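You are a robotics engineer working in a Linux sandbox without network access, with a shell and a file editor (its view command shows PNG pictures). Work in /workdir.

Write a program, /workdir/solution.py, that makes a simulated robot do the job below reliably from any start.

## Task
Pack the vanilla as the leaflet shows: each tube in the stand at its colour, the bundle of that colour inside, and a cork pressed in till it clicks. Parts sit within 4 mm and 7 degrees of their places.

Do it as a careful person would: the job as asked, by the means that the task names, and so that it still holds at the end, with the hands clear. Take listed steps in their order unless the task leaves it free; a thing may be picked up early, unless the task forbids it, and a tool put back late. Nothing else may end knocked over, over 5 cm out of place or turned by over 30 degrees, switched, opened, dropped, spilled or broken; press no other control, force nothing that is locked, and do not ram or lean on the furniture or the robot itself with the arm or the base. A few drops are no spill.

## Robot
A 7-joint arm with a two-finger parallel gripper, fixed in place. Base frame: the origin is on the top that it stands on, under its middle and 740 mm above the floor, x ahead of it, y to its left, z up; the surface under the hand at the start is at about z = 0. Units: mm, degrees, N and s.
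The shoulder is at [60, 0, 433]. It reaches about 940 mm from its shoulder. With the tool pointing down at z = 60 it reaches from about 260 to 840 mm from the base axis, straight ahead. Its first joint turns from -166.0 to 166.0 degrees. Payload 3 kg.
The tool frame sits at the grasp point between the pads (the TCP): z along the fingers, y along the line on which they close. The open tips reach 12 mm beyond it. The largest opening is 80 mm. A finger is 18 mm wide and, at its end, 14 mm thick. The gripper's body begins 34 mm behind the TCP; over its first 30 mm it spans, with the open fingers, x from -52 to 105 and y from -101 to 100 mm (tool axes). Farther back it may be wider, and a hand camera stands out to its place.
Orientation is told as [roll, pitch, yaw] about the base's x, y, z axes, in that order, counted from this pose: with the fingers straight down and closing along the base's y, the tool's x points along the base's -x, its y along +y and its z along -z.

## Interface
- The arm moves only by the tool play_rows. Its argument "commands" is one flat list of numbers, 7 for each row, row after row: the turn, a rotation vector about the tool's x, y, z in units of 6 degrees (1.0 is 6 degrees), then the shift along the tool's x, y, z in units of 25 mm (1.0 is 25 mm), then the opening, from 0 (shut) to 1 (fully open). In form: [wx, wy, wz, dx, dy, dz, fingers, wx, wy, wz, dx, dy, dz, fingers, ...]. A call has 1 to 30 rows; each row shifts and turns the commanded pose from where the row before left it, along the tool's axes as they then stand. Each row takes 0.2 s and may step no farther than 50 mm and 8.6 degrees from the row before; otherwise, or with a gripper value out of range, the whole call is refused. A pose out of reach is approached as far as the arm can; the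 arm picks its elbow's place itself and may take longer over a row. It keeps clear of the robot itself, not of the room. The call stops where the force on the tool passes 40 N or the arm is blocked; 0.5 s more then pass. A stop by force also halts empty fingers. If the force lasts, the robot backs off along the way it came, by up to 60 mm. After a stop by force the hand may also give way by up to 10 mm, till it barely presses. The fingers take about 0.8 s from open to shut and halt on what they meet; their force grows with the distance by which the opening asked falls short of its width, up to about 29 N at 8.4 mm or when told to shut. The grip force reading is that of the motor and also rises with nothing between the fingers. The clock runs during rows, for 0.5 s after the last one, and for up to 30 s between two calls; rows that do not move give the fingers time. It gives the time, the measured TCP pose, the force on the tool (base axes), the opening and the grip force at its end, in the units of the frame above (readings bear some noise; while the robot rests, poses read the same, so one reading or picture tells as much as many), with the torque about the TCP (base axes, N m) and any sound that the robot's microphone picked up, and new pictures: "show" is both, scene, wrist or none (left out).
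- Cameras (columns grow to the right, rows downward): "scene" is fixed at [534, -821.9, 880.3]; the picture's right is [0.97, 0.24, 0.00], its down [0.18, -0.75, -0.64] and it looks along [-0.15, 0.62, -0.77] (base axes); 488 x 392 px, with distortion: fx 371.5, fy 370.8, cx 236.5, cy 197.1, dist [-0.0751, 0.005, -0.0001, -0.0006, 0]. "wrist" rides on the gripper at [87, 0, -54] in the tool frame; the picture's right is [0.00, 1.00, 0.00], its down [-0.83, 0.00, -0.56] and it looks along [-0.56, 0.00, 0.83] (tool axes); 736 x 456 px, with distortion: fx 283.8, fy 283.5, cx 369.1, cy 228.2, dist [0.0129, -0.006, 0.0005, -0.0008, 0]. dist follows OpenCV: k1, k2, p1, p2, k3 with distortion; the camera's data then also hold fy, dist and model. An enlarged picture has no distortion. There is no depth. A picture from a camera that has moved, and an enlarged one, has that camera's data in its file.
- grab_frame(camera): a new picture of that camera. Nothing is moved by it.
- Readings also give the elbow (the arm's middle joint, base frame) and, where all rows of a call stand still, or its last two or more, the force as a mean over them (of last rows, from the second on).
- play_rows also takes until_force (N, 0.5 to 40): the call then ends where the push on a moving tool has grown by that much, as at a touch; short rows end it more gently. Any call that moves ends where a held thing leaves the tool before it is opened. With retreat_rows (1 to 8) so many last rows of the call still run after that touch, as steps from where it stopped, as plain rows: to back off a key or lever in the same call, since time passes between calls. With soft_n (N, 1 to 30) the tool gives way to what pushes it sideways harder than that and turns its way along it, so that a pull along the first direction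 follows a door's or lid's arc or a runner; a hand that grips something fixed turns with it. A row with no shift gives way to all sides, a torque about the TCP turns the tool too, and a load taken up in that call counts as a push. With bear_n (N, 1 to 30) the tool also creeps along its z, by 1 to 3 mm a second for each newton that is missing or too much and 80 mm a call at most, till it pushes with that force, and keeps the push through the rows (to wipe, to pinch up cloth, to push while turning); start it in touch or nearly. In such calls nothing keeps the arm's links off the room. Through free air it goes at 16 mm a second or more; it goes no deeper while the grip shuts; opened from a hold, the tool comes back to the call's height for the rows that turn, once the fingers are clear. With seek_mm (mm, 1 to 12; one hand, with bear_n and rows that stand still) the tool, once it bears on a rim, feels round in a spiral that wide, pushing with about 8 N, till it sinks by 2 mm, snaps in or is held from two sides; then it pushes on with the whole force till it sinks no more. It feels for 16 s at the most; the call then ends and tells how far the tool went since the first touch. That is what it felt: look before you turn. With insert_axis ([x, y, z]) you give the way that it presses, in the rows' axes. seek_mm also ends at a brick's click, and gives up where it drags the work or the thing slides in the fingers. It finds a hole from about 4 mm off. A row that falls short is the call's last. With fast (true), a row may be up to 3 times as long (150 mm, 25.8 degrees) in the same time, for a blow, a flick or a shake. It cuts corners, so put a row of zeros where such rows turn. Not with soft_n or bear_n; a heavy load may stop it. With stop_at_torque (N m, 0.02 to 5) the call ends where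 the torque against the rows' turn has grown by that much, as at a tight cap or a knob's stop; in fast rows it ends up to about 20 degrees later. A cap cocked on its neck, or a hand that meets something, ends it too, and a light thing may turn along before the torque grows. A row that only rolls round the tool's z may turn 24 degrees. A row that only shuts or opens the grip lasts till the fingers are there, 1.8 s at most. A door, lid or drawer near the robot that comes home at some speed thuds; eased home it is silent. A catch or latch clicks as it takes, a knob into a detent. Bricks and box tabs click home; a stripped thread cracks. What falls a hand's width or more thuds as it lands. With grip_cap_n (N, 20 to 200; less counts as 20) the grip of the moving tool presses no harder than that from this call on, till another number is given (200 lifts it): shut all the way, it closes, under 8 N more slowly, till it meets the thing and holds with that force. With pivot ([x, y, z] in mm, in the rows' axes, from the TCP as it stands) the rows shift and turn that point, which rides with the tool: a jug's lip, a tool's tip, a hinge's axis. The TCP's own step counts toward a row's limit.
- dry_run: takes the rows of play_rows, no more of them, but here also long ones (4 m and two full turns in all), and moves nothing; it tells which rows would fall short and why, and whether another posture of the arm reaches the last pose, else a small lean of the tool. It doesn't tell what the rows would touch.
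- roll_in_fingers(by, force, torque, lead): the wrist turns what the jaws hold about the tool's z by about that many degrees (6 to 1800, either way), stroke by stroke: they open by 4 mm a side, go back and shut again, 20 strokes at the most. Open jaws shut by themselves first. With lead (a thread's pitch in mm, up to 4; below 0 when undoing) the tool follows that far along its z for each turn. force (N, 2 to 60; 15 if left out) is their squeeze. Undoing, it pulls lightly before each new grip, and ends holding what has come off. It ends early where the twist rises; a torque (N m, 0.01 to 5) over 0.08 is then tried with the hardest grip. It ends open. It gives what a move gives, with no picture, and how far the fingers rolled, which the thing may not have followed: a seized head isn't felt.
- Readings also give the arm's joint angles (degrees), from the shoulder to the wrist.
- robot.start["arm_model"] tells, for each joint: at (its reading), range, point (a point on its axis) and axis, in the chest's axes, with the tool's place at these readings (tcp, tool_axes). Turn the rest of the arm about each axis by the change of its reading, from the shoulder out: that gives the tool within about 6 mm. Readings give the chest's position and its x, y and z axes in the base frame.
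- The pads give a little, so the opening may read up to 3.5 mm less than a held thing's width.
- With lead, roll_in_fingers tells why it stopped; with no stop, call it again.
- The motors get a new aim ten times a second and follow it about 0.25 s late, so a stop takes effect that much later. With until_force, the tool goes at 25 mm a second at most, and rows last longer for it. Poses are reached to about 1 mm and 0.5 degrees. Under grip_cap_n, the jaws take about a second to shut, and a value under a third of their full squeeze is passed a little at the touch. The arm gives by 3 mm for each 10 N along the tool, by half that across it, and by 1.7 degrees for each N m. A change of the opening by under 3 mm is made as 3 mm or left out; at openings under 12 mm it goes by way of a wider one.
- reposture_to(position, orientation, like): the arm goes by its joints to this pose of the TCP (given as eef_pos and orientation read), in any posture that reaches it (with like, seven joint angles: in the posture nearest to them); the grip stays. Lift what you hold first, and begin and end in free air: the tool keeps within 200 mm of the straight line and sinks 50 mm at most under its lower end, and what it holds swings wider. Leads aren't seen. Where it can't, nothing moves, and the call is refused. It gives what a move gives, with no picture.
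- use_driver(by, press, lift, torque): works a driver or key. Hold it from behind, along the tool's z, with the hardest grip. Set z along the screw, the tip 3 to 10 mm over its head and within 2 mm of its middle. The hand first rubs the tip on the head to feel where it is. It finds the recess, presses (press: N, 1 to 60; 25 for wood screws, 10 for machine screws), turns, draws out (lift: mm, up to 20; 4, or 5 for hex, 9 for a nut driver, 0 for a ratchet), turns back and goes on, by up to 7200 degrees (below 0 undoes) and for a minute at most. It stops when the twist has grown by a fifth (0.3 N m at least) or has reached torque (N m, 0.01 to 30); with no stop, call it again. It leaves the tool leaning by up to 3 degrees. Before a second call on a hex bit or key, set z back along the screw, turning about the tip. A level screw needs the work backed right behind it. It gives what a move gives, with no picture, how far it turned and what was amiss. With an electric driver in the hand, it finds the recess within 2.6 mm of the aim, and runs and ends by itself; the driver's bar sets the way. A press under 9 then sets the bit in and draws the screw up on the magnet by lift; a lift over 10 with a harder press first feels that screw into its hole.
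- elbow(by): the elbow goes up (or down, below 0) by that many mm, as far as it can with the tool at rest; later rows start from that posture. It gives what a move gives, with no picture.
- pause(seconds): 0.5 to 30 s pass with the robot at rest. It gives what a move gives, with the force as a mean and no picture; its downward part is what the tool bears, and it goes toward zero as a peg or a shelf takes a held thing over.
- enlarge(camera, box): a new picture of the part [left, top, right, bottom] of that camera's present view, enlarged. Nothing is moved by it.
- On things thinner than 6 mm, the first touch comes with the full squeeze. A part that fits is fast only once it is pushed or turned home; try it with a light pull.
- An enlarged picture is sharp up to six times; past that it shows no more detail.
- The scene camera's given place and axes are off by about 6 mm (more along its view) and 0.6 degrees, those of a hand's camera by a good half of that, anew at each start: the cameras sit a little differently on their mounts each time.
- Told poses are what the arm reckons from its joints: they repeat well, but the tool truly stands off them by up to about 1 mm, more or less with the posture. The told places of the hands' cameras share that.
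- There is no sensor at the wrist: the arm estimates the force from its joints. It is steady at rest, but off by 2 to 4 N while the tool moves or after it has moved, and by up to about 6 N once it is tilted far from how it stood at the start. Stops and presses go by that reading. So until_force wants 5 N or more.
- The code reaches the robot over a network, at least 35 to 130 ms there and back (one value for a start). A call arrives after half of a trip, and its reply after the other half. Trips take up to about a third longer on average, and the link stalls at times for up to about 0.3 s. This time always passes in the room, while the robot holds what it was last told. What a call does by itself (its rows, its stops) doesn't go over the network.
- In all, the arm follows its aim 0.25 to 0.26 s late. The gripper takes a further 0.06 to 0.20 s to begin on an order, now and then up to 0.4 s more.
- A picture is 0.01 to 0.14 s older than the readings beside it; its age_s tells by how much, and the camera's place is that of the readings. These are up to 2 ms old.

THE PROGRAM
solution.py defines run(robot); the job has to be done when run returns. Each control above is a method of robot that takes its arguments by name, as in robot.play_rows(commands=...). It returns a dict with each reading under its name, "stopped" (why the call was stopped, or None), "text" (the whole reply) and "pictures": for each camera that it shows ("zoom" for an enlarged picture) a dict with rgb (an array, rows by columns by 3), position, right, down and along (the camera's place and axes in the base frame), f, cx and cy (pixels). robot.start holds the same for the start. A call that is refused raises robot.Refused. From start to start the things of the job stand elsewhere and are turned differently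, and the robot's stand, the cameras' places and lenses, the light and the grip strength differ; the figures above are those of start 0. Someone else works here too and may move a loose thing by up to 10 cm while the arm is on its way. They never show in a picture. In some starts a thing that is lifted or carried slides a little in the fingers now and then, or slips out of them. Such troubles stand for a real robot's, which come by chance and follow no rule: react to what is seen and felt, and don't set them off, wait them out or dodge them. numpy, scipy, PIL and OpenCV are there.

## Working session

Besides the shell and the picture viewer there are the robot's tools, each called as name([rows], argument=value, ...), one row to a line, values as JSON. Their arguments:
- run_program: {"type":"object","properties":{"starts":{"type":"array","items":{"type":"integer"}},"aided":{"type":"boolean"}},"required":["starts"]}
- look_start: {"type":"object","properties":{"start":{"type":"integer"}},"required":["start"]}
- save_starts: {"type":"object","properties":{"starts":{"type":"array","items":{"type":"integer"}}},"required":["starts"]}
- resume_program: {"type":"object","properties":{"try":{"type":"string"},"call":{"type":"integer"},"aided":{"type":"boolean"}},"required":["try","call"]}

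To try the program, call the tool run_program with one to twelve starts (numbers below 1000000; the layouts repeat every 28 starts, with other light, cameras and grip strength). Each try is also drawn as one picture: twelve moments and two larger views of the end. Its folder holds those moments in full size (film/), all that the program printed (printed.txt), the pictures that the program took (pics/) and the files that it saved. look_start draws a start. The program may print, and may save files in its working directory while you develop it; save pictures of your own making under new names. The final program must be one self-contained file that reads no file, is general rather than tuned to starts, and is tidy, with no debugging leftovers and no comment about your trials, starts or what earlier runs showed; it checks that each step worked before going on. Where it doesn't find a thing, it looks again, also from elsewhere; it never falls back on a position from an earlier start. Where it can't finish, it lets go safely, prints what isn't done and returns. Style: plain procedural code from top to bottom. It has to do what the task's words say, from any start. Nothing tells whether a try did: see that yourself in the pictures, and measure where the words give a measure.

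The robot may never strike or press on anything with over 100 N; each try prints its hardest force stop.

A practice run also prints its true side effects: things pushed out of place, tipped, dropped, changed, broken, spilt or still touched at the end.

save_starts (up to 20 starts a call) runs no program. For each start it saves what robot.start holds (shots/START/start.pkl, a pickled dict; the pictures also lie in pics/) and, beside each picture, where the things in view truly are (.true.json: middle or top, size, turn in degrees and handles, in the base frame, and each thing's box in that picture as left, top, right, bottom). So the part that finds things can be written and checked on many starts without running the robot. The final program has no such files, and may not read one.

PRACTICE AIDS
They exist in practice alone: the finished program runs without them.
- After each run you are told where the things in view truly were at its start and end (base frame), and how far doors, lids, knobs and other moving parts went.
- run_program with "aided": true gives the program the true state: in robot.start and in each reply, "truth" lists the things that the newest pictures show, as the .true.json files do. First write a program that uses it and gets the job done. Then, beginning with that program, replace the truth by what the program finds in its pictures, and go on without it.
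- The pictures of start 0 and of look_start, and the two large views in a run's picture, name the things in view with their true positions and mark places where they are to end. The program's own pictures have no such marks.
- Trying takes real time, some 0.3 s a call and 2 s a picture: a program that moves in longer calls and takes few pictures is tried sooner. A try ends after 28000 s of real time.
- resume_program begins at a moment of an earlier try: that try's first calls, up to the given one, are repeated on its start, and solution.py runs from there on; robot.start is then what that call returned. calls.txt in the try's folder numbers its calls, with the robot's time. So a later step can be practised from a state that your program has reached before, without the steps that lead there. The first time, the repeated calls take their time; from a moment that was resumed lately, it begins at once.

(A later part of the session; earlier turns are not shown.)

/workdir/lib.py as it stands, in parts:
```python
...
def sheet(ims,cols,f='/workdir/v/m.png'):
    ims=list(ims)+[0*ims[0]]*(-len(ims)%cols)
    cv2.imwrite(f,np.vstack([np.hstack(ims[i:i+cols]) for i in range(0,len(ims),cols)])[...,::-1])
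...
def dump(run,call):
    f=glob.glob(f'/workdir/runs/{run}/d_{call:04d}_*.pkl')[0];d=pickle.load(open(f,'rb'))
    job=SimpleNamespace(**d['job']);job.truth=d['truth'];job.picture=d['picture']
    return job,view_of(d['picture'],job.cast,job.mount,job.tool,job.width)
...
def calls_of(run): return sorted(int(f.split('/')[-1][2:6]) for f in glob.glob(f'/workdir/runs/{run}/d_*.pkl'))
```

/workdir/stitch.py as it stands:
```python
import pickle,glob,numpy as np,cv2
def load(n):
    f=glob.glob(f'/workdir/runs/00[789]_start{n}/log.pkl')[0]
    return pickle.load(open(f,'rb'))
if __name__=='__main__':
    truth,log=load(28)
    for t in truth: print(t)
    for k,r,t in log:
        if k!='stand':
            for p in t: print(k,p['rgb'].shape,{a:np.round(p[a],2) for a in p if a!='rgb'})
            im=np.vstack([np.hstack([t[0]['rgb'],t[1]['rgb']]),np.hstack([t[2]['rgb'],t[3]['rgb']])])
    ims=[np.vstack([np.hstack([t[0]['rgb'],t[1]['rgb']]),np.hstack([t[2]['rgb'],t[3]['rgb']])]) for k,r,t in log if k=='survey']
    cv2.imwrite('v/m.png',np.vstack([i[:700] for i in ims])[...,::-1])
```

```bash
cd /workdir; cat devtail.py; cat lib.py; cat tplan.py; ls runs | tail -30
```

```text
# ---------------- dev tail (not part of the final program)
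import time as _time, pickle as _pickle, traceback as _tb
_L = open('trace.txt', 'w')
_S = SimpleNamespace(clock=0, depth=0, truth=[], n=0, job=None, pics=0)
def _say(*a):
    print(f'[{_S.clock:6.1f} c{_S.n}]', '  ' * _S.depth, *a, file=_L, flush=True)
def _r(v, d=1): return np.round(np.asarray(v, float), d).tolist()
class _Robot:
    def __init__(self, robot):
        self.r = robot; self.start = robot.start; self.Refused = robot.Refused
    def __getattr__(self, name):
        f = getattr(self.r, name)
        def g(**k):
            if _S.clock > 2400 or _time.process_time() > 1500: raise KeyboardInterrupt('too long')
            try:
                rep = f(**k)
            except self.Refused as e:
                _say('   !refused', name, _r(np.degrees(_S.job.q), 0), '->', _r(k.get('like', 0), 0), e)
                raise
            _S.n += 1
            _S.clock = rep.get('clock', _S.clock)
            if rep.get('truth'): _S.truth = rep['truth']
            if rep.get('stopped') or rep.get('heard'):
                _say(f'   !{name}', 'stopped:', rep.get('stopped'), 'heard:', rep.get('heard'), 'F', rep.get('contact_force'), 'pos', rep.get('eef_pos'), 'w', rep.get('gripper_width'))
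            if name == 'grab_frame':
                _S.pics += 1; _S.picture = rep['pictures'][k['camera']]
            return rep
        return g
def _mid(t): return apply(t.pose, [np.mean(BODIES[t.kind][:2]) * UP])[0]
def _err(t):
    if t.pose is None: return f'{t.name}:?'
    c = [np.array(x['centre'], float) for x in _S.truth if t.kind in x['name'] and (t.colour is None or t.colour in x['name'])]
    m = _mid(t) if t.kind != 'stand' else t.pose[:3, 3] + 17 * UP
    if not c: return f'{t.name}@{_r(m,0)}'
    e = min((m - x for x in c), key=norm)
    return f'{t.name}@{_r(m,0)}' + (f' e{_r(e)}' if norm(e) > 2 else '')
def _dump(tag, **k):
    job = _S.job
    state = {a: b for a, b in vars(job).items() if a != 'robot'}
    _pickle.dump(dict(job=state, truth=_S.truth, **k), open(f'd_{_S.n:04d}_{tag}.pkl', 'wb'))
def _wrap(name, post=None):
    f = globals()[name]
    def g(job, *a, **k):
        _S.job = job
        who = ' '.join(x.name for x in a if hasattr(x, 'name'))
        t0 = _time.process_time()
        if post is None: _say(name, who)
        _S.depth += post is None
        try:
            out = f(job, *a, **k)
        except Exception as e:
            _S.depth -= post is None
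            _say(name, who, 'RAISED', repr(e))
            raise
        _S.depth -= post is None
        if post: _say(name, who, post(job, out, *a), f'({_time.process_time() - t0:.1f}s)')
        return out
    globals()[name] = g
for _n in 'survey calibrate search find take put hover press recover set_aside pack confirm make_room let_go'.split(): _wrap(_n)
def _snap_post(job, out):
    _dump('snap', picture=_S.picture)
    return f'tool {_r(job.tool[:3,3],0)} z {_r(job.tool[:3,2],2)}'
_wrap('snap', _snap_post)
_wrap('notice', lambda job, out, v: '; '.join(_err(t) for t in [job.stand] + out))
_wrap('measure_load', lambda job, out, t, v: f'{out} {_err(t)} grip {_r(t.grip[:3,3])} rot {_r(np.degrees(rotation_vector(t.grip[:3,:3] @ DOWN_AXES)))} axis {_r(t.pose[:3,2],3)}')
_wrap('shows_seated', lambda job, out, t, v: str(out))
_wrap('plan_move', lambda job, p, t, *a: f'cost {p.cost:.1f} final {p.goal.final} grip {_r(p.grip[:3,3])} lean {_r(np.degrees(rotation_vector(p.grip[:3,:3] @ DOWN_AXES)))} open {p.opening} q {_r(np.degrees(p.entry),0)}')
_wrap('travel', lambda job, out, q: f'qerr {np.degrees(np.abs(job.q - q).max()):.1f} tool {_r(job.tool[:3,3],0)} w {job.width}')
_wrap('glide', lambda job, out, goal, *a: f'{out} to {_r(goal[:3,3])} off {_r(job.tool[:3,3] - goal[:3,3])} push {job.push} w {job.width}')
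_wrap('set_fingers', lambda job, out, o: f'{o} -> {job.width}')
_run = run
def _dog(*a):
    raise KeyboardInterrupt('watchdog')
def run(robot):
    try:
        import signal
        signal.signal(signal.SIGVTALRM, _dog); signal.setitimer(signal.ITIMER_VIRTUAL, 1500)
    except Exception as e:
        _say('no watchdog', e)
    try:
        _run(_Robot(robot))
    except BaseException:
        _tb.print_exc(file=_L); _L.flush()
        print('CRASH', _tb.format_exc()[-400:])
    _say('end', 'pictures', _S.pics, 'cpu', round(_time.process_time()))
    print('clock', _S.clock, 'calls', _S.n, 'pictures', _S.pics)
import glob,pickle,time,sys
for _f in sorted(glob.glob('/workdir/src/*.py')): exec(compile(open(_f).read(),_f,'exec'))
from stitch import load
N=sorted(int(f.split('start')[1]) for f in glob.glob('/workdir/runs/00[78]_start*'))
SHOW=np.array([[255,0,0],[255,255,0],[0,200,0],[0,0,255],[140,0,140],[80,20,60],[0,0,0],[255,255,255],[255,140,0],[170,130,80],[90,110,120],[0,0,0],[0,0,0],[0,0,0]],np.float32)
def tint_image(v): return np.einsum('kij,kc->ijc',np.nan_to_num(v.maps),SHOW).clip(0,255).astype(np.uint8)
def Thing(kind,colour=None,pose=None): return SimpleNamespace(kind=kind,colour=colour,pose=pose,held=False)
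def layout(n):
    import os
    if not os.path.exists('/tmp/layouts.pkl'):
        import json
        A={k:{} for k in range(28)}
        def add(k,L):
            for t in L: A[k].setdefault((t['name'],tuple(t['centre'])),t)
        for k in range(28):
            for f in glob.glob(f'/workdir/shots/{k}/**/*.true.json',recursive=True):
                j=json.load(open(f));add(k,j if isinstance(j,list) else j.get('things',j.get('truth')))
        for m in N: add(m%28,load(m)[0])
        pickle.dump({k:list(v.values()) for k,v in A.items()},open('/tmp/layouts.pkl','wb'))
    return pickle.load(open('/tmp/layouts.pkl','rb'))[n%28]
def tool_of(r): return frame(r['eef_pos'],Rotation.from_euler('xyz',r['orientation'],degrees=True).as_matrix()@DOWN_AXES)
def crop(im,v,P,mm,px=160):
    u=pixels(v,np.array(P,float));s=px/(mm/grain(v,np.array(P,float)))
    return cv2.warpAffine(im,np.array([[s,0,px/2-u[0]*s],[0,s,px/2-u[1]*s]]),(px,px),flags=cv2.INTER_CUBIC),u,s
def rgb_of(v):
    logs=v.features@np.linalg.inv(np.array([[1,0,1/3],[-1,-1,1/3],[0,1,1/3]]));return (np.exp(logs)*1.25-6).clip(0,255).astype(np.uint8)
def overlay(im,v,thing,mm=120,px=200,P=None):
    P=apply(thing.pose,[key_point(thing)])[0] if P is None else P
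    c,u,s=crop(im,v,P,mm,px);pts,out,L,t=outline(thing,thing.pose[None],v.pose[:3,3])
    for p,l in zip((pixels(v,pts[0])-u)*s+px/2,L[0]):
        if l>.02: cv2.circle(c,tuple(int(a) for a in (p*8).clip(-9999,9999)),8,(0,255,255),-1,cv2.LINE_AA,3)
    return c
def sheet(ims,cols,f='/workdir/v/m.png'):
    ims=list(ims)+[0*ims[0]]*(-len(ims)%cols)
    cv2.imwrite(f,np.vstack([np.hstack(ims[i:i+cols]) for i in range(0,len(ims),cols)])[...,::-1])
def inview(v,P):
    u=pixels(v,np.array(P,float));return 0<u[0]<v.maps.shape[2] and 0<u[1]<v.maps.shape[1]
def dump(run,call):
    f=glob.glob(f'/workdir/runs/{run}/d_{call:04d}_*.pkl')[0];d=pickle.load(open(f,'rb'))
    job=SimpleNamespace(**d['job']);job.truth=d['truth'];job.picture=d['picture']
    return job,view_of(d['picture'],job.cast,job.mount,job.tool,job.width)
def named(job,name): return [t for t in job.things if t.name==name]
def calls_of(run): return sorted(int(f.split('/')[-1][2:6]) for f in glob.glob(f'/workdir/runs/{run}/d_*.pkl'))
from lib import *
def world(n):
    job=SimpleNamespace(stand=new_thing('stand'),leaflet=new_thing('leaflet'),things=[],chance=np.random.default_rng(0),q=np.radians([0,-25,0,117,0,104,0]))
    seen=[]
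    for t in layout(n):
        nm=t['name'];c=np.array(t['centre'],float);R=turn(2,np.radians(t['yaw']))
        if any(nm==a and norm(c-b)<10 for a,b in seen): continue
        seen.append((nm,c));col=nm.split()[0]
        if 'stand' in nm: job.stand.pose=frame([*c[:2],0],R)
        elif 'leaflet' in nm: job.leaflet.pose=frame([*c[:2],0],R)@frame([0,-96.5,0])
        elif 'tube' in nm:
            th=new_thing('tube',col);th.pose=frame([*c[:2],0]);job.things.append(th)
            if t['tilt']>45: d=R[:,1]*-1 if (R[:,1]*-1)@(np.array([300,-100,0])-c)>0 else R[:,1];th.pose=along(c-75*d,d)
        elif 'bundle' in nm:
            th=new_thing('bundle',col);th.pose=along(c,R[:,1]);th.bed=frame([*c[:2],0],R@turn(2,np.pi/2));job.things.append(th)
        elif 'cork' in nm: th=new_thing('cork');th.pose=frame([*c[:2],0]);job.things.append(th)
    if job.leaflet.pose is None:
        m=[k for k in N if k%28==n]
        if not m: return None
        job.leaflet.pose=pickle.load(open(f'/tmp/cal{m[0]}.pkl','rb'))[2]['leaflet']
        if n==25: return None
    for c,col in zip([t for t in job.things if t.kind=='cork'],COLOURS): c.slot=col
    job.parts=sorted(job.things,key=lambda t:(['tube','bundle','cork'].index(t.kind),COLOURS.index(t.slot)))
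    job.things=job.parts
    return job
def one(n):
    job=world(n)
    if job is None: return f'{n} no leaflet'
    out=f'{n}:';t0=time.time()
    for th in job.parts:
        p=plan_carrying(job,th,th.pose,destination(job,th))
        if p: out+=f' [{p.cost:.0f}]'
        if p:
            lean=np.degrees(rotation_vector(p.grip[:3,:3]@DOWN_AXES)[1]);c1=plan_taking(job,th,th.pose,p.grip,obstacles(job,th))[0];c2=plan_putting(job,th,p.goal,p.grip,obstacles(job,th))[0]
            out+=f" {lean:.0f}"+(f"h{p.grip[2,3]:.0f}" if p.grip[2,3] not in(128,34,25) else '')
        else:
            try: plan_move(job,th,False);out+=' LAY'
            except RuntimeError: out+=' NONE'
        th.pose=seat(job,th);th.placed=True
        if th.slot=='blue': out+=' |'
    return out+f' {time.time()-t0:.0f}s'
if __name__=='__main__':
    from multiprocessing import Pool
    with Pool(2) as p:
        for o in p.imap(one,[int(a) for a in sys.argv[1:]] or range(28)): print(o,flush=True)
007_start38
007_start39
008_start41
008_start42
008_start43
008_start44
008_start46
008_start47
008_start50
008_start51
008_start52
008_start53
009_start0
010_start0
011_start0
012_start0
013_start0
013_start1
013_start2
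013_start3
014_start0
015_start0
016_start1
016_start19
016_start4
016_start5
016_start6
016_start7
016_start8
016_start9
```

```bash
cd /workdir; sed -n 1,20p runs/016_start5/trace.txt | cut -c1-220; echo ...; grep -n "" runs/016_start5/trace.txt | sed -n 95,150p | cut -c1-220; cat runs/016_start5/printed.txt
```

```text
[   0.0 c0]  survey 
[   1.5 c1]    glide  True to [484.2, -22.4, 450.0] off [-0.1, -0.1, 0.1] push -1.3 w 80.1 (0.0s)
[  14.2 c22]  calibrate 
[  27.1 c26]    travel  qerr 2.1 tool [426.0, -108.0, 277.0] w 80.1 (0.0s)
[  27.1 c27]    snap  tool [426.0, -108.0, 277.0] z [-0.0, -0.0, -1.0] (0.1s)
[  37.3 c33]    travel  qerr 6.3 tool [411.0, -44.0, 204.0] w 80.1 (0.0s)
[  37.3 c34]    snap  tool [411.0, -44.0, 204.0] z [0.0, 0.0, -1.0] (0.1s)
[  43.1 c38]    travel  qerr 1.7 tool [410.0, -56.0, 244.0] w 80.1 (0.0s)
[  43.1 c39]    snap  tool [410.0, -56.0, 244.0] z [-0.21, -0.0, -0.98] (0.1s)
[  43.1 c39]    notice  stand@[392.0, -69.0, 17.0]; blue bundle@[578.0, -236.0, 22.0] e[3.6, 3.6, 0.0]; cork@[659.0, -434.0, 14.0] e[3.8, 3.9, 0.5]; cork@[389.0, -300.0, 13.0] e[3.1, 3.4, 0.5]; cork@[267.0, -186.0, 13.0]
[  43.1 c39]    notice  stand@[392.0, -69.0, 17.0]; blue bundle@[576.0, -237.0, 22.0] e[1.7, 3.3, 0.0]; blue tube@[312.0, 298.0, 75.0]; cork@[657.0, -433.0, 13.0] e[1.5, 5.1, 0.5]; cork@[681.0, -103.0, 13.0] e[1.0, 4.5, 
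[  43.1 c39]    notice  stand@[392.0, -69.0, 17.0]; blue bundle@[575.0, -236.0, 22.0] e[0.9, 4.0, 0.0]; cork@[679.0, -102.0, 13.0] e[-0.5, 4.9, 0.5]; green bundle@[659.0, -297.0, 22.0] e[0.5, 4.3, 0.0]; green tube@[239.0
[  43.1 c39]    notice  stand@[392.0, -69.0, 17.0]; blue tube@[312.0, 298.0, 75.0]; cork@[265.0, -189.0, 14.0]; green tube@[239.0, 52.0, 15.0]; red tube@[342.0, 142.0, 75.0] e[-0.6, 2.0, 0.0]; yellow tube@[272.0, 215.0, 
[  43.1 c39]    notice  stand@[392.0, -69.0, 17.0]; blue bundle@[575.0, -239.0, 22.0]; cork@[680.0, -105.0, 13.0]; cork@[387.0, -301.0, 14.0]; cork@[266.0, -188.0, 14.0]; green bundle@[659.0, -301.0, 22.0]; green tube@[2
[  43.1 c39]    notice  stand@[392.0, -69.0, 17.0]; cork@[680.0, -105.0, 13.0]; cork@[387.0, -301.0, 14.0] e[0.8, 2.1, 0.5]; cork@[655.0, -435.0, 14.0] e[-0.2, 2.7, 0.5]; cork@[264.0, -191.0, 14.0] e[-1.2, -1.8, 0.5]; gr
[  43.1 c39]  search 
[  43.1 c39]  make_room 
[  43.1 c39]  pack red tube
[  43.1 c39]    take red tube
[  43.1 c39]      find red tube
...
95:[ 201.7 c112]      glide  True to [255.3, 55.0, 18.0] off [0.0, -0.5, -0.4] push 0.3 w 53.6 (0.0s)
96:[ 203.4 c113]      set_fingers  0 -> 29.1 (0.0s)
97:[ 204.6 c114]         !play_rows stopped: stopped in row 5: the held thing left the tool; the commanded pose is now the measured one heard: None F [-0.3, 0.6, -0.9] pos [256.3, 54.3, 55.6] w 0.0
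98:[ 204.6 c114]      glide  RAISED RuntimeError('the green tube slipped out of the fingers')
99:[ 204.6 c114]    take green tube RAISED RuntimeError('the green tube slipped out of the fingers')
100:[ 204.6 c114]    recover 
101:[ 206.3 c115]      glide  True to [256.3, 54.3, 105.6] off [-0.1, 0.1, 0.7] push -0.4 w 0.0 (0.0s)
102:[ 208.9 c116]    take green tube
103:[ 208.9 c116]      find green tube
104:[ 208.9 c116]        search 
105:[ 215.3 c120]          travel  qerr 1.7 tool [347.0, 84.0, 297.0] w 0.0 (0.0s)
106:[ 215.3 c121]          snap  tool [347.0, 84.0, 297.0] z [-0.33, -0.09, -0.94] (0.2s)
107:[ 215.3 c121]          notice  stand@[392.0, -70.0, 17.0]; blue tube@[312.0, 296.0, 75.0]; cork@[266.0, -187.0, 14.0]; green tube@[244.0, 44.0, 15.0] (3.6s)
108:[ 223.0 c124]        travel  qerr 12.6 tool [303.0, 61.0, 165.0] w 0.0 (0.0s)
109:[ 223.0 c125]        snap  tool [303.0, 61.0, 165.0] z [-0.36, -0.1, -0.93] (0.2s)
110:[ 223.0 c125]        notice  stand@[392.0, -70.0, 17.0]; cork@[265.0, -187.0, 14.0] e[0.5, 2.0, 0.5]; green tube@[244.0, 44.0, 15.0] (1.8s)
111:[ 223.0 c125]      plan_move green tube RAISED RuntimeError("the hand can't get at the green tube")
112:[ 223.0 c125]    take green tube RAISED RuntimeError("the hand can't get at the green tube")
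113:[ 223.0 c125]    recover 
114:[ 242.6 c126]      glide  True to [303.0, 60.6, 214.9] off [-0.5, 0.4, -0.3] push -0.5 w 0.0 (0.0s)
115:[ 245.2 c127]    take green tube
116:[ 245.2 c127]      find green tube
117:[ 247.2 c129]        travel  qerr 3.4 tool [303.0, 61.0, 165.0] w 0.0 (0.0s)
118:[ 247.2 c130]        snap  tool [303.0, 61.0, 165.0] z [-0.36, -0.1, -0.93] (0.2s)
119:[ 247.2 c130]        notice  stand@[392.0, -70.0, 17.0]; cork@[266.0, -187.0, 14.0]; green tube@[244.0, 44.0, 15.0] (2.7s)
120:[ 247.2 c130]      plan_move green tube RAISED RuntimeError("the hand can't get at the green tube")
121:[ 247.2 c130]    take green tube RAISED RuntimeError("the hand can't get at the green tube")
122:[ 247.2 c130]    recover 
123:[ 268.6 c131]      glide  True to [302.7, 61.1, 214.9] off [-0.5, -0.5, -0.3] push -0.3 w 0.0 (0.0s)
124:[ 271.1 c132]    take green tube
125:[ 271.1 c132]      find green tube
126:[ 273.2 c134]        travel  qerr 2.3 tool [302.0, 61.0, 165.0] w 0.0 (0.0s)
127:[ 273.2 c135]        snap  tool [302.0, 61.0, 165.0] z [-0.36, -0.1, -0.93] (0.1s)
128:[ 273.2 c135]        notice  stand@[392.0, -70.0, 17.0]; cork@[266.0, -187.0, 14.0]; green tube@[244.0, 43.0, 15.0] (1.9s)
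129:[ 273.2 c135]      plan_move green tube RAISED RuntimeError("the hand can't get at the green tube")
130:[ 273.2 c135]    take green tube RAISED RuntimeError("the hand can't get at the green tube")
131:[ 273.2 c135]    recover 
132:[ 293.0 c136]      glide  True to [301.9, 60.6, 214.6] off [0.1, -0.6, -0.2] push -2.1 w 0.0 (0.0s)
133:[ 295.5 c137]    take green tube
134:[ 295.5 c137]      find green tube
135:[ 297.6 c139]        travel  qerr 2.3 tool [303.0, 61.0, 165.0] w 0.0 (0.0s)
136:[ 297.6 c140]        snap  tool [303.0, 61.0, 165.0] z [-0.36, -0.1, -0.93] (0.1s)
137:[ 297.6 c140]        notice  stand@[392.0, -70.0, 17.0]; cork@[265.0, -188.0, 14.0]; green tube@[244.0, 44.0, 15.0] (1.6s)
138:[ 297.6 c140]      plan_move green tube RAISED RuntimeError("the hand can't get at the green tube")
139:[ 297.6 c140]    take green tube RAISED RuntimeError("the hand can't get at the green tube")
140:[ 297.6 c140]    recover 
141:[ 314.8 c141]      glide  True to [302.6, 60.8, 214.8] off [-0.7, -0.4, -0.2] push -2.3 w 0.0 (0.0s)
142:[ 317.3 c142]    take green tube
143:[ 317.3 c142]      find green tube
144:[ 319.4 c144]        travel  qerr 2.9 tool [302.0, 60.0, 165.0] w 0.0 (0.0s)
145:[ 319.4 c145]        snap  tool [302.0, 60.0, 165.0] z [-0.36, -0.1, -0.93] (0.2s)
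146:[ 319.4 c145]        notice  stand@[392.0, -70.0, 17.0]; cork@[266.0, -187.0, 14.0]; green tube@[244.0, 44.0, 15.0] (2.1s)
147:[ 319.4 c145]      plan_move green tube RAISED RuntimeError("the hand can't get at the green tube")
148:[ 319.4 c145]    take green tube RAISED RuntimeError("the hand can't get at the green tube")
149:[ 319.4 c145]    recover 
150:[ 341.3 c146]      glide  True to [302.4, 60.0, 214.7] off [-0.4, 0.1, -0.2] push -2.0 w 0.0 (0.0s)
Setback: the green tube slipped out of the fingers.
Setback: the hand can't get at the green tube.
Setback: the hand can't get at the green tube.
Setback: the hand can't get at the green tube.
Setback: the hand can't get at the green tube.
Setback: the hand can't get at the green tube.
Setback: the hand can't get at the green tube.
Setback: the hand can't get at the green tube.
Setback: the hand can't get at the green tube.
Setback: the hand can't get at the green tube.
Setback: the hand can't get at the green tube.
Setback: the hand can't get at the green tube.
Setback: the hand can't get at the green tube.
Setback: the hand can't get at the green tube.
Not done: the tube at green.
Not done: the bundle at green.
Not done: the cork at green.
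clock 996.4 calls 459 pictures 68
```

```bash
cd /workdir; grep -n "" runs/016_start5/trace.txt | sed -n 80,96p | cut -c1-260; ls runs/016_start5 | grep -v '^d_' ; ls runs/016_start5/film; ls runs/016_start5/pics | head -5; export OMP_NUM_THREADS=1 OPENBLAS_NUM_THREADS=1; python3 - <<'E'
from lib import *
print(calls_of('016_start5')[:20])
ims=[]
cs=calls_of('016_start5')
for c in [c for c in cs if 100<c<126]:
    job,v=dump('016_start5',c); ims.append(job.picture['rgb']); print(c,[ (t['name'],t['centre'],t['yaw'],t['tilt']) for t in job.truth if 'green tube' in t['name']])
sheet(ims,2)
E
```

```text
80:[ 178.6 c101]      snap  tool [501.0, -66.0, 256.0] z [-0.17, 0.0, -0.99] (0.2s)
81:[ 178.6 c101]      notice  stand@[392.0, -70.0, 17.0]; blue bundle@[574.0, -239.0, 22.0]; blue tube@[314.0, 297.0, 75.0]; cork@[387.0, -302.0, 14.0]; cork@[266.0, -189.0, 14.0]; green tube@[241.0, 54.0, 15.0] e[1.7, 2.7, 0.0]; yellow bundle@[532.0, -209.0, 
82:[ 178.6 c101]      shows_seated yellow tube True (0.0s)
83:[ 178.6 c101]  pack green tube
84:[ 178.6 c101]    take green tube
85:[ 178.6 c101]      find green tube
86:[ 186.0 c103]        travel  qerr 0.2 tool [299.0, 70.0, 165.0] w 41.6 (0.0s)
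87:[ 186.0 c104]        snap  tool [299.0, 70.0, 165.0] z [-0.36, -0.09, -0.93] (0.2s)
88:[ 186.0 c104]        notice  stand@[392.0, -70.0, 17.0]; cork@[266.0, -187.0, 14.0]; green tube@[239.0, 51.0, 15.0] (2.6s)
89:[ 186.0 c104]      plan_move green tube cost 12.1 final True grip [-3.0, 0.0, 92.0] lean [0.0, -75.0, 0.0] open 54 q [35.0, 26.0, -3.0, 165.0, 63.0, 7.0, -44.0] (0.8s)
90:[ 190.5 c105]      set_fingers  54 -> 53.6 (0.0s)
91:[ 196.8 c109]      travel  qerr 2.3 tool [269.0, 57.0, 71.0] w 53.6 (0.2s)
92:[ 196.8 c110]      snap  tool [269.0, 57.0, 71.0] z [-0.25, -0.05, -0.97] (0.1s)
93:[ 196.8 c110]      notice  stand@[392.0, -70.0, 17.0]; green tube@[239.0, 51.0, 15.0] (1.0s)
94:[ 199.2 c111]      glide  True to [263.6, 56.9, 49.9] off [0.3, 0.5, -0.1] push 0.9 w 53.6 (0.0s)
95:[ 201.7 c112]      glide  True to [255.3, 55.0, 18.0] off [0.0, -0.5, -0.4] push 0.3 w 53.6 (0.0s)
96:[ 203.4 c113]      set_fingers  0 -> 29.1 (0.0s)
calls.txt
film
film.png
pics
printed.txt
solution.py
trace.txt
00_0s.png
01_29s.png
02_96s.png
03_121s.png
04_152s.png
05_196s.png
06_315s.png
07_417s.png
08_525s.png
09_655s.png
10_898s.png
11_996s.png
000_scene.json
000_scene.png
000_wrist.json
000_wrist.png
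006_zoom.json
[27, 34, 39, 45, 50, 59, 62, 67, 72, 79, 92, 95, 101, 104, 110, 121, 125, 130, 135, 140]
101 []
104 []
110 []
121 []
125 []
```

View /workdir/v/m.png

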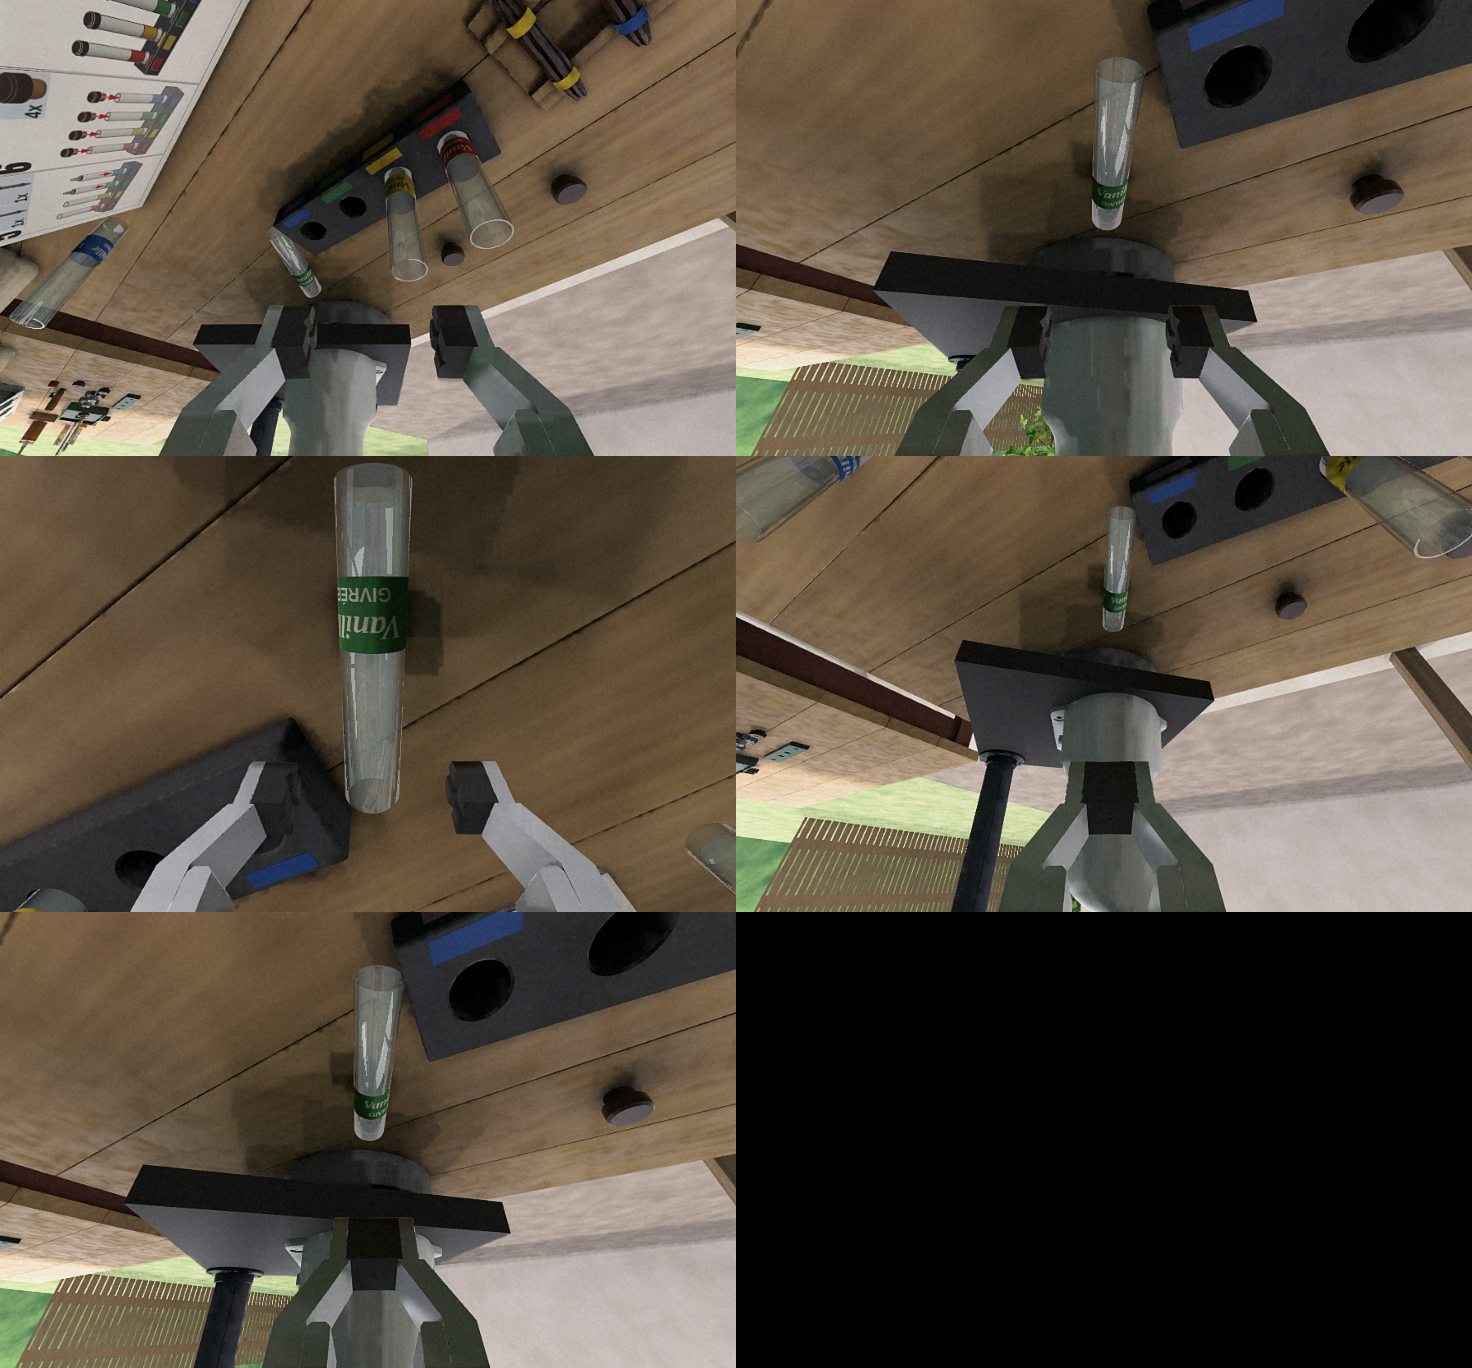

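```bash
cd /workdir; grep -n "" runs/016_start8/trace.txt | sed -n '17,52p' | cut -c1-230; echo ....; grep -n "can't get at" runs/016_start8/trace.txt | head -2; grep -n "" runs/016_start8/trace.txt | awk -F'c' '1' | grep -E ' c3(6[0-9]|7[0-9]|8[0-9])\]' | cut -c1-230 | head -40
```

```text
17:[  74.9 c39]    travel  qerr 1.4 tool [403.0, -180.0, 334.0] w 80.1 (0.0s)
18:[  74.9 c40]    snap  tool [403.0, -180.0, 334.0] z [-0.08, -0.07, -0.99] (0.1s)
19:[  74.9 c40]    notice  stand@[318.0, -265.0, 17.0]; blue bundle@[300.0, -552.0, 22.0] e[1.6, -2.6, 0.0]; cork@[445.0, -360.0, 14.0]; cork@[171.0, -209.0, 14.0] e[1.5, -2.3, 0.5]; cork@[167.0, -663.0, 13.0] e[4.9, 1.6, 0.5]; co
20:[  90.8 c46]    travel  qerr 4.0 tool [346.0, -254.0, 335.0] w 80.1 (0.0s)
21:[  90.8 c47]    snap  tool [346.0, -254.0, 335.0] z [0.0, 0.1, -0.99] (0.1s)
22:[  90.8 c47]    notice  stand@[319.0, -264.0, 17.0]; blue tube@[259.0, 92.0, 75.0] e[-0.5, -2.1, 0.0]; cork@[170.0, -209.0, 14.0] e[1.3, -2.2, 0.5]; green tube@[316.0, -86.0, 75.0] e[-0.3, -2.2, 0.0]; mug@[584.0, 256.0, 48.0]; 
23:[  90.8 c47]  make_room 
24:[  90.8 c47]    take cork
25:[  90.8 c47]      find cork
26:[ 101.2 c49]        travel  qerr 0.2 tool [412.0, -392.0, 184.0] w 80.1 (0.0s)
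27:[ 101.2 c50]        snap  tool [412.0, -392.0, 184.0] z [0.1, 0.1, -0.99] (0.1s)
28:[ 101.2 c50]        notice  stand@[318.0, -265.0, 17.0]; blue tube@[258.0, 92.0, 75.0] e[-1.6, -1.7, 0.0]; cork@[444.0, -360.0, 14.0]; green tube@[316.0, -86.0, 75.0] e[-0.3, -2.2, 0.0]; red tube@[374.0, -84.0, 75.0] (1.7s)
29:[ 101.2 c50]      plan_move cork cost 1.5 final False grip [0.0, 0.0, 25.0] lean [0.0, 0.0, 0.0] open 56 q [-38.0, 37.0, -4.0, 127.0, 9.0, 16.0, -62.0] (2.3s)
30:[ 106.4 c51]      set_fingers  56 -> 56.1 (0.0s)
31:[ 109.1 c53]      travel  qerr 0.8 tool [444.0, -361.0, 80.0] w 56.1 (0.0s)
32:[ 109.1 c54]      snap  tool [444.0, -361.0, 80.0] z [-0.0, 0.0, -1.0] (0.1s)
33:[ 109.1 c54]      notice  stand@[318.0, -265.0, 17.0]; cork@[418.0, -457.0, 13.0] (1.1s)
34:[ 109.1 c54]      plan_move cork cost 6.7 final False grip [0.0, 0.0, 25.0] lean [0.0, 45.0, 0.0] open 56 q [-73.0, 59.0, 10.0, 86.0, 29.0, 67.0, 35.0] (0.8s)
35:[ 112.1 c55]      set_fingers  56 -> 56.1 (0.0s)
36:[ 118.5 c59]      travel  qerr 1.3 tool [399.0, -491.0, 64.0] w 56.1 (0.1s)
37:[ 118.5 c60]      snap  tool [399.0, -491.0, 64.0] z [0.35, 0.61, -0.71] (0.1s)
38:[ 118.5 c60]      notice  stand@[318.0, -265.0, 17.0]; cork@[417.0, -456.0, 13.0] (0.8s)
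39:[ 120.9 c61]      glide  True to [405.7, -476.3, 48.3] off [-0.9, 0.1, -0.0] push 1.0 w 56.1 (0.0s)
40:[ 123.5 c62]      glide  True to [417.3, -456.1, 25.0] off [0.7, -0.3, 0.0] push -0.8 w 56.1 (0.0s)
41:[ 124.8 c63]      set_fingers  0 -> 33.3 (0.0s)
42:[ 127.0 c64]      glide  True to [418.1, -456.3, 84.8] off [-0.2, 0.5, 0.7] push -1.8 w 33.3 (0.0s)
43:[ 127.0 c64]    put cork
44:[ 127.0 c64]      hover cork
45:[ 136.9 c70]        travel  qerr 2.6 tool [86.0, -369.0, 69.0] w 33.3 (0.2s)
46:[ 136.9 c71]        snap  tool [86.0, -369.0, 69.0] z [0.29, -0.3, -0.91] (0.1s)
47:[ 136.9 c71]        measure_load cork True cork@[91.0, -375.0, 67.0] e[-2.4, 1.4, 1.6] grip [0.1, 0.4, 21.3] rot [0.0, 45.1, 0.0] axis [-0.646, 0.682, 0.343] (0.5s)
48:[ 139.7 c72]      glide  True to [88.8, -371.2, 43.4] off [-0.3, 0.2, -0.2] push 0.0 w 33.3 (0.0s)
49:[ 143.1 c73]      glide  True to [88.8, -371.2, 18.4] off [0.2, 0.3, 1.7] push 3.3 w 33.3 (0.0s)
50:[ 143.1 c74]      snap  tool [89.0, -371.0, 20.0] z [0.29, -0.31, -0.91] (0.1s)
51:[ 143.1 c74]      measure_load cork True cork@[94.0, -377.0, 17.0] e[-2.4, 1.3, 1.4] grip [0.1, 0.6, 21.3] rot [0.0, 45.2, 0.0] axis [-0.646, 0.684, 0.339] (0.5s)
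52:[ 144.8 c75]      set_fingers  45.5 -> 45.3 (0.0s)
....
362:[ 665.6 c372]      plan_move cork RAISED RuntimeError("the hand can't get at the cork")
363:[ 665.6 c372]    take cork RAISED RuntimeError("the hand can't get at the cork")
356:[ 658.4 c366]        travel  qerr 1.9 tool [493.0, -555.0, 183.0] w 0.0 (1.8s)
357:[ 658.4 c367]        snap  tool [493.0, -555.0, 183.0] z [0.14, -0.03, -0.99] (0.1s)
358:[ 658.4 c367]        notice  stand@[319.0, -264.0, 17.0]; orange@[603.0, -741.0, 36.0] e[-6.8, 8.3, 1.0] (0.3s)
359:[ 665.6 c371]        travel  qerr 3.0 tool [572.0, -600.0, 282.0] w 0.0 (0.1s)
360:[ 665.6 c372]        snap  tool [572.0, -600.0, 282.0] z [0.05, -0.05, -1.0] (0.2s)
361:[ 665.6 c372]        notice  stand@[319.0, -264.0, 17.0]; cork@[511.0, 363.0, 14.0] e[229.9, 534.8, -145.5]; cork@[673.0, 365.0, 14.0] e[392.0, 536.8, -145.5]; cork@[508.0, 395.0, 13.0] e[226.8, 567.2, -145.5]; orange@[607.0, 
362:[ 665.6 c372]      plan_move cork RAISED RuntimeError("the hand can't get at the cork")
363:[ 665.6 c372]    take cork RAISED RuntimeError("the hand can't get at the cork")
364:[ 665.6 c372]    recover 
365:[ 687.0 c373]    take cork
366:[ 687.0 c373]      find cork
367:[ 687.0 c373]        travel  RAISED RuntimeError('there is no free way for the arm')
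368:[ 687.0 c373]      find cork RAISED RuntimeError('there is no free way for the arm')
369:[ 687.0 c373]    take cork RAISED RuntimeError('there is no free way for the arm')
370:[ 687.0 c373]    recover 
371:[ 691.9 c374]    take cork
372:[ 691.9 c374]      find cork
373:[ 691.9 c374]        travel  RAISED RuntimeError('there is no free way for the arm')
374:[ 691.9 c374]      find cork RAISED RuntimeError('there is no free way for the arm')
375:[ 691.9 c374]    take cork RAISED RuntimeError('there is no free way for the arm')
376:[ 691.9 c374]    recover 
377:[ 696.6 c375]    take cork
378:[ 696.6 c375]      find cork
379:[ 696.6 c375]        travel  RAISED RuntimeError('there is no free way for the arm')
380:[ 696.6 c375]      find cork RAISED RuntimeError('there is no free way for the arm')
381:[ 696.6 c375]    take cork RAISED RuntimeError('there is no free way for the arm')
382:[ 696.6 c375]    recover 
383:[ 701.6 c376]    take cork
384:[ 701.6 c376]      find cork
385:[ 701.6 c376]        travel  RAISED RuntimeError('there is no free way for the arm')
386:[ 701.6 c376]      find cork RAISED RuntimeError('there is no free way for the arm')
387:[ 701.6 c376]    take cork RAISED RuntimeError('there is no free way for the arm')
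388:[ 701.6 c376]    recover 
389:[ 706.3 c377]    take cork
390:[ 706.3 c377]      find cork
391:[ 706.3 c377]        travel  RAISED RuntimeError('there is no free way for the arm')
392:[ 706.3 c377]      find cork RAISED RuntimeError('there is no free way for the arm')
393:[ 706.3 c377]    take cork RAISED RuntimeError('there is no free way for the arm')
394:[ 706.3 c377]    recover 
395:[ 710.7 c378]    take cork
```

```bash
cd /workdir; grep -n "" runs/016_start1/trace.txt | grep -E ' c3(1[5-9]|2[0-9]|3[0-9]|4[0-9])\]' | cut -c1-230 | head -40; echo ...;  grep -n "" runs/016_start1/trace.txt | grep -E ' c6(1[0-9]|2[0-9]|3[0-9])\]' | cut -c1-230 | head -40
```

```text
301:[ 574.3 c315]      snap  tool [158.0, -332.0, 292.0] z [0.0, 0.17, -0.98] (0.1s)
302:[ 574.3 c315]      notice  stand@[194.0, -234.0, 17.0]; cork@[228.0, -390.0, 14.0] (1.4s)
303:[ 574.3 c315]      shows_seated cork True (0.0s)
304:[ 574.3 c315]  pack cork
305:[ 574.3 c315]    take cork
306:[ 574.3 c315]      find cork
307:[ 581.0 c318]        travel  qerr 0.8 tool [109.0, -695.0, 185.0] w 0.0 (0.0s)
308:[ 581.0 c319]        snap  tool [109.0, -695.0, 185.0] z [0.12, -0.07, -0.99] (0.1s)
309:[ 581.0 c319]        notice  stand@[194.0, -234.0, 17.0]; cork@[148.0, -719.0, 13.0] (0.3s)
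310:[ 581.0 c319]      plan_move cork cost 5.1 final True grip [0.0, 0.0, 25.0] lean [0.0, 15.0, 0.0] open 56 q [-71.0, 64.0, -11.0, 72.0, -6.0, 48.0, -72.0] (0.5s)
311:[ 583.5 c320]      set_fingers  56 -> 55.6 (0.0s)
312:[ 585.9 c322]      travel  qerr 0.3 tool [162.0, -719.0, 78.0] w 55.6 (0.0s)
313:[ 585.9 c323]      snap  tool [162.0, -719.0, 78.0] z [-0.26, 0.0, -0.97] (0.2s)
314:[ 585.9 c323]      notice  stand@[194.0, -234.0, 17.0]; cork@[148.0, -720.0, 13.0] (0.4s)
315:[ 587.9 c324]      glide  True to [156.4, -719.6, 56.9] off [-0.0, -0.3, -0.3] push 0.2 w 55.6 (0.0s)
316:[ 590.5 c325]      glide  True to [147.9, -719.6, 25.0] off [0.1, 0.1, -0.1] push 0.1 w 55.6 (0.0s)
317:[ 592.3 c326]      set_fingers  0 -> 32.8 (0.0s)
318:[ 594.5 c327]      glide  True to [147.9, -720.0, 84.8] off [0.1, 0.0, 0.9] push -0.1 w 32.8 (0.0s)
319:[ 594.5 c327]    put cork
320:[ 594.5 c327]      hover cork
321:[ 597.4 c329]           !reposture_to stopped: the held thing left the tool; the commanded pose is now the measured one heard: thud F [-0.3, -0.7, -1.0] pos [163.6, -655.1, 115.2] w 0.0
322:[ 597.4 c329]        travel  RAISED RuntimeError('the cork slipped out of the fingers')
323:[ 597.4 c329]      hover cork RAISED RuntimeError('the cork slipped out of the fingers')
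324:[ 597.4 c329]    put cork RAISED RuntimeError('the cork slipped out of the fingers')
325:[ 597.4 c329]    recover 
326:[ 599.2 c330]      glide  True to [163.6, -655.1, 165.2] off [-1.9, -2.3, 2.0] push 0.0 w 0.0 (0.0s)
327:[ 601.9 c331]    take cork
328:[ 601.9 c331]      find cork
329:[ 601.9 c331]        search 
330:[ 604.6 c333]          travel  qerr 1.9 tool [57.0, -594.0, 335.0] w 0.0 (0.0s)
331:[ 604.6 c334]          snap  tool [57.0, -594.0, 335.0] z [0.09, -0.05, -0.99] (0.1s)
332:[ 604.6 c334]          notice  stand@[194.0, -234.0, 17.0]; cork@[228.0, -390.0, 14.0]; cork@[127.0, -453.0, 14.0] (0.9s)
333:[ 608.6 c336]          travel  qerr 3.9 tool [-78.0, -509.0, 334.0] w 0.0 (0.0s)
334:[ 608.6 c337]          snap  tool [-78.0, -509.0, 334.0] z [0.1, -0.02, -0.99] (0.1s)
335:[ 608.6 c337]          notice  stand@[194.0, -234.0, 17.0]; cork@[228.0, -390.0, 14.0]; cork@[127.0, -453.0, 14.0] (1.0s)
336:[ 612.3 c339]          travel  qerr 0.7 tool [207.0, -559.0, 334.0] w 0.0 (0.0s)
337:[ 612.3 c340]          snap  tool [207.0, -559.0, 334.0] z [0.11, 0.0, -0.99] (0.1s)
338:[ 612.3 c340]          notice  stand@[194.0, -234.0, 17.0]; cork@[228.0, -390.0, 14.0]; cork@[128.0, -453.0, 14.0]; orange@[624.0, -858.0, 36.0] (1.2s)
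339:[ 616.8 c342]          travel  qerr 2.8 tool [-42.0, -735.0, 335.0] w 0.0 (0.0s)
340:[ 616.8 c343]          snap  tool [-42.0, -735.0, 335.0] z [0.05, -0.09, -0.99] (0.1s)
...
560:[1034.5 c613]        travel  qerr 0.1 tool [118.0, -491.0, 183.0] w 0.0 (0.0s)
561:[1034.5 c614]        snap  tool [118.0, -491.0, 183.0] z [0.04, 0.14, -0.99] (0.1s)
562:[1034.5 c614]        notice  stand@[194.0, -234.0, 17.0]; cork@[128.0, -454.0, 14.0]; cork@[334.0, 250.0, 14.0] e[171.4, 477.1, -145.5] (1.1s)
563:[1034.5 c614]      plan_move cork cost 4.3 final True grip [0.0, 0.0, 25.0] lean [0.0, 0.0, 0.0] open 56 q [-78.0, 32.0, -2.0, 140.0, 7.0, 8.0, -151.0] (0.3s)
564:[1037.3 c615]      set_fingers  56 -> 55.6 (0.0s)
565:[1039.7 c617]      travel  qerr 2.7 tool [128.0, -453.0, 80.0] w 55.6 (0.0s)
566:[1039.7 c618]      snap  tool [128.0, -453.0, 80.0] z [-0.0, 0.0, -1.0] (0.2s)
567:[1039.7 c618]      notice  stand@[194.0, -234.0, 17.0]; cork@[128.0, -453.0, 14.0] (0.7s)
568:[1041.9 c619]      glide  True to [127.9, -453.1, 58.0] off [0.2, 0.2, -0.5] push 0.5 w 55.6 (0.0s)
569:[1044.6 c620]      glide  True to [127.9, -453.1, 25.0] off [0.1, -0.6, 0.5] push 1.6 w 55.6 (0.0s)
570:[1046.3 c621]      set_fingers  0 -> 32.8 (0.0s)
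571:[1048.6 c622]         !play_rows stopped: stopped in row 8: the held thing left the tool; the commanded pose is now the measured one heard: None F [-0.9, 0.5, -0.7] pos [128.4, -453.1, 85.4] w 0.0
572:[1048.6 c622]      glide  RAISED RuntimeError('the cork slipped out of the fingers')
573:[1048.6 c622]    take cork RAISED RuntimeError('the cork slipped out of the fingers')
574:[1048.6 c622]    recover 
575:[1050.6 c623]      glide  True to [128.4, -453.1, 135.4] off [0.4, 0.2, -0.1] push 0.2 w 0.0 (0.0s)
576:[1053.3 c624]    take cork
577:[1053.3 c624]      find cork
578:[1053.3 c624]        search 
579:[1056.0 c626]          travel  qerr 7.9 tool [13.0, -484.0, 334.0] w 0.0 (0.0s)
580:[1056.0 c627]          snap  tool [13.0, -484.0, 334.0] z [0.1, 0.03, -0.99] (0.1s)
581:[1056.0 c627]          notice  stand@[194.0, -234.0, 17.0]; cork@[128.0, -453.0, 14.0]; orange@[636.0, -860.0, 36.0] (1.3s)
582:[1059.9 c629]        travel  qerr 0.3 tool [82.0, -453.0, 185.0] w 0.0 (0.0s)
583:[1059.9 c630]        snap  tool [82.0, -453.0, 185.0] z [0.14, 0.0, -0.99] (0.1s)
584:[1059.9 c630]        notice  stand@[194.0, -234.0, 17.0]; cork@[129.0, -452.0, 14.0] (0.9s)
585:[1059.9 c630]      plan_move cork cost 4.2 final True grip [0.0, 0.0, 25.0] lean [0.0, 0.0, 0.0] open 56 q [-80.0, 32.0, -1.0, 140.0, 2.0, 8.0, -107.0] (0.2s)
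586:[1062.8 c631]      set_fingers  56 -> 56.3 (0.0s)
587:[1065.0 c633]      travel  qerr 3.4 tool [128.0, -453.0, 80.0] w 56.3 (0.0s)
588:[1065.0 c634]      snap  tool [128.0, -453.0, 80.0] z [0.0, 0.0, -1.0] (0.1s)
589:[1065.0 c634]      notice  stand@[194.0, -234.0, 17.0]; cork@[129.0, -452.0, 14.0] (1.0s)
590:[1067.6 c635]      glide  True to [128.8, -452.2, 58.0] off [0.4, 0.6, -0.1] push 1.8 w 56.3 (0.0s)
591:[1070.2 c636]      glide  True to [128.8, -452.2, 25.0] off [-0.8, 0.7, -0.0] push 0.8 w 56.3 (0.0s)
592:[1072.0 c637]      set_fingers  0 -> 33.1 (0.0s)
593:[1074.2 c638]      glide  True to [128.0, -451.5, 85.0] off [0.3, -0.5, 0.0] push 0.0 w 33.1 (0.0s)
594:[1074.2 c638]    put cork
595:[1074.2 c638]      hover cork
```

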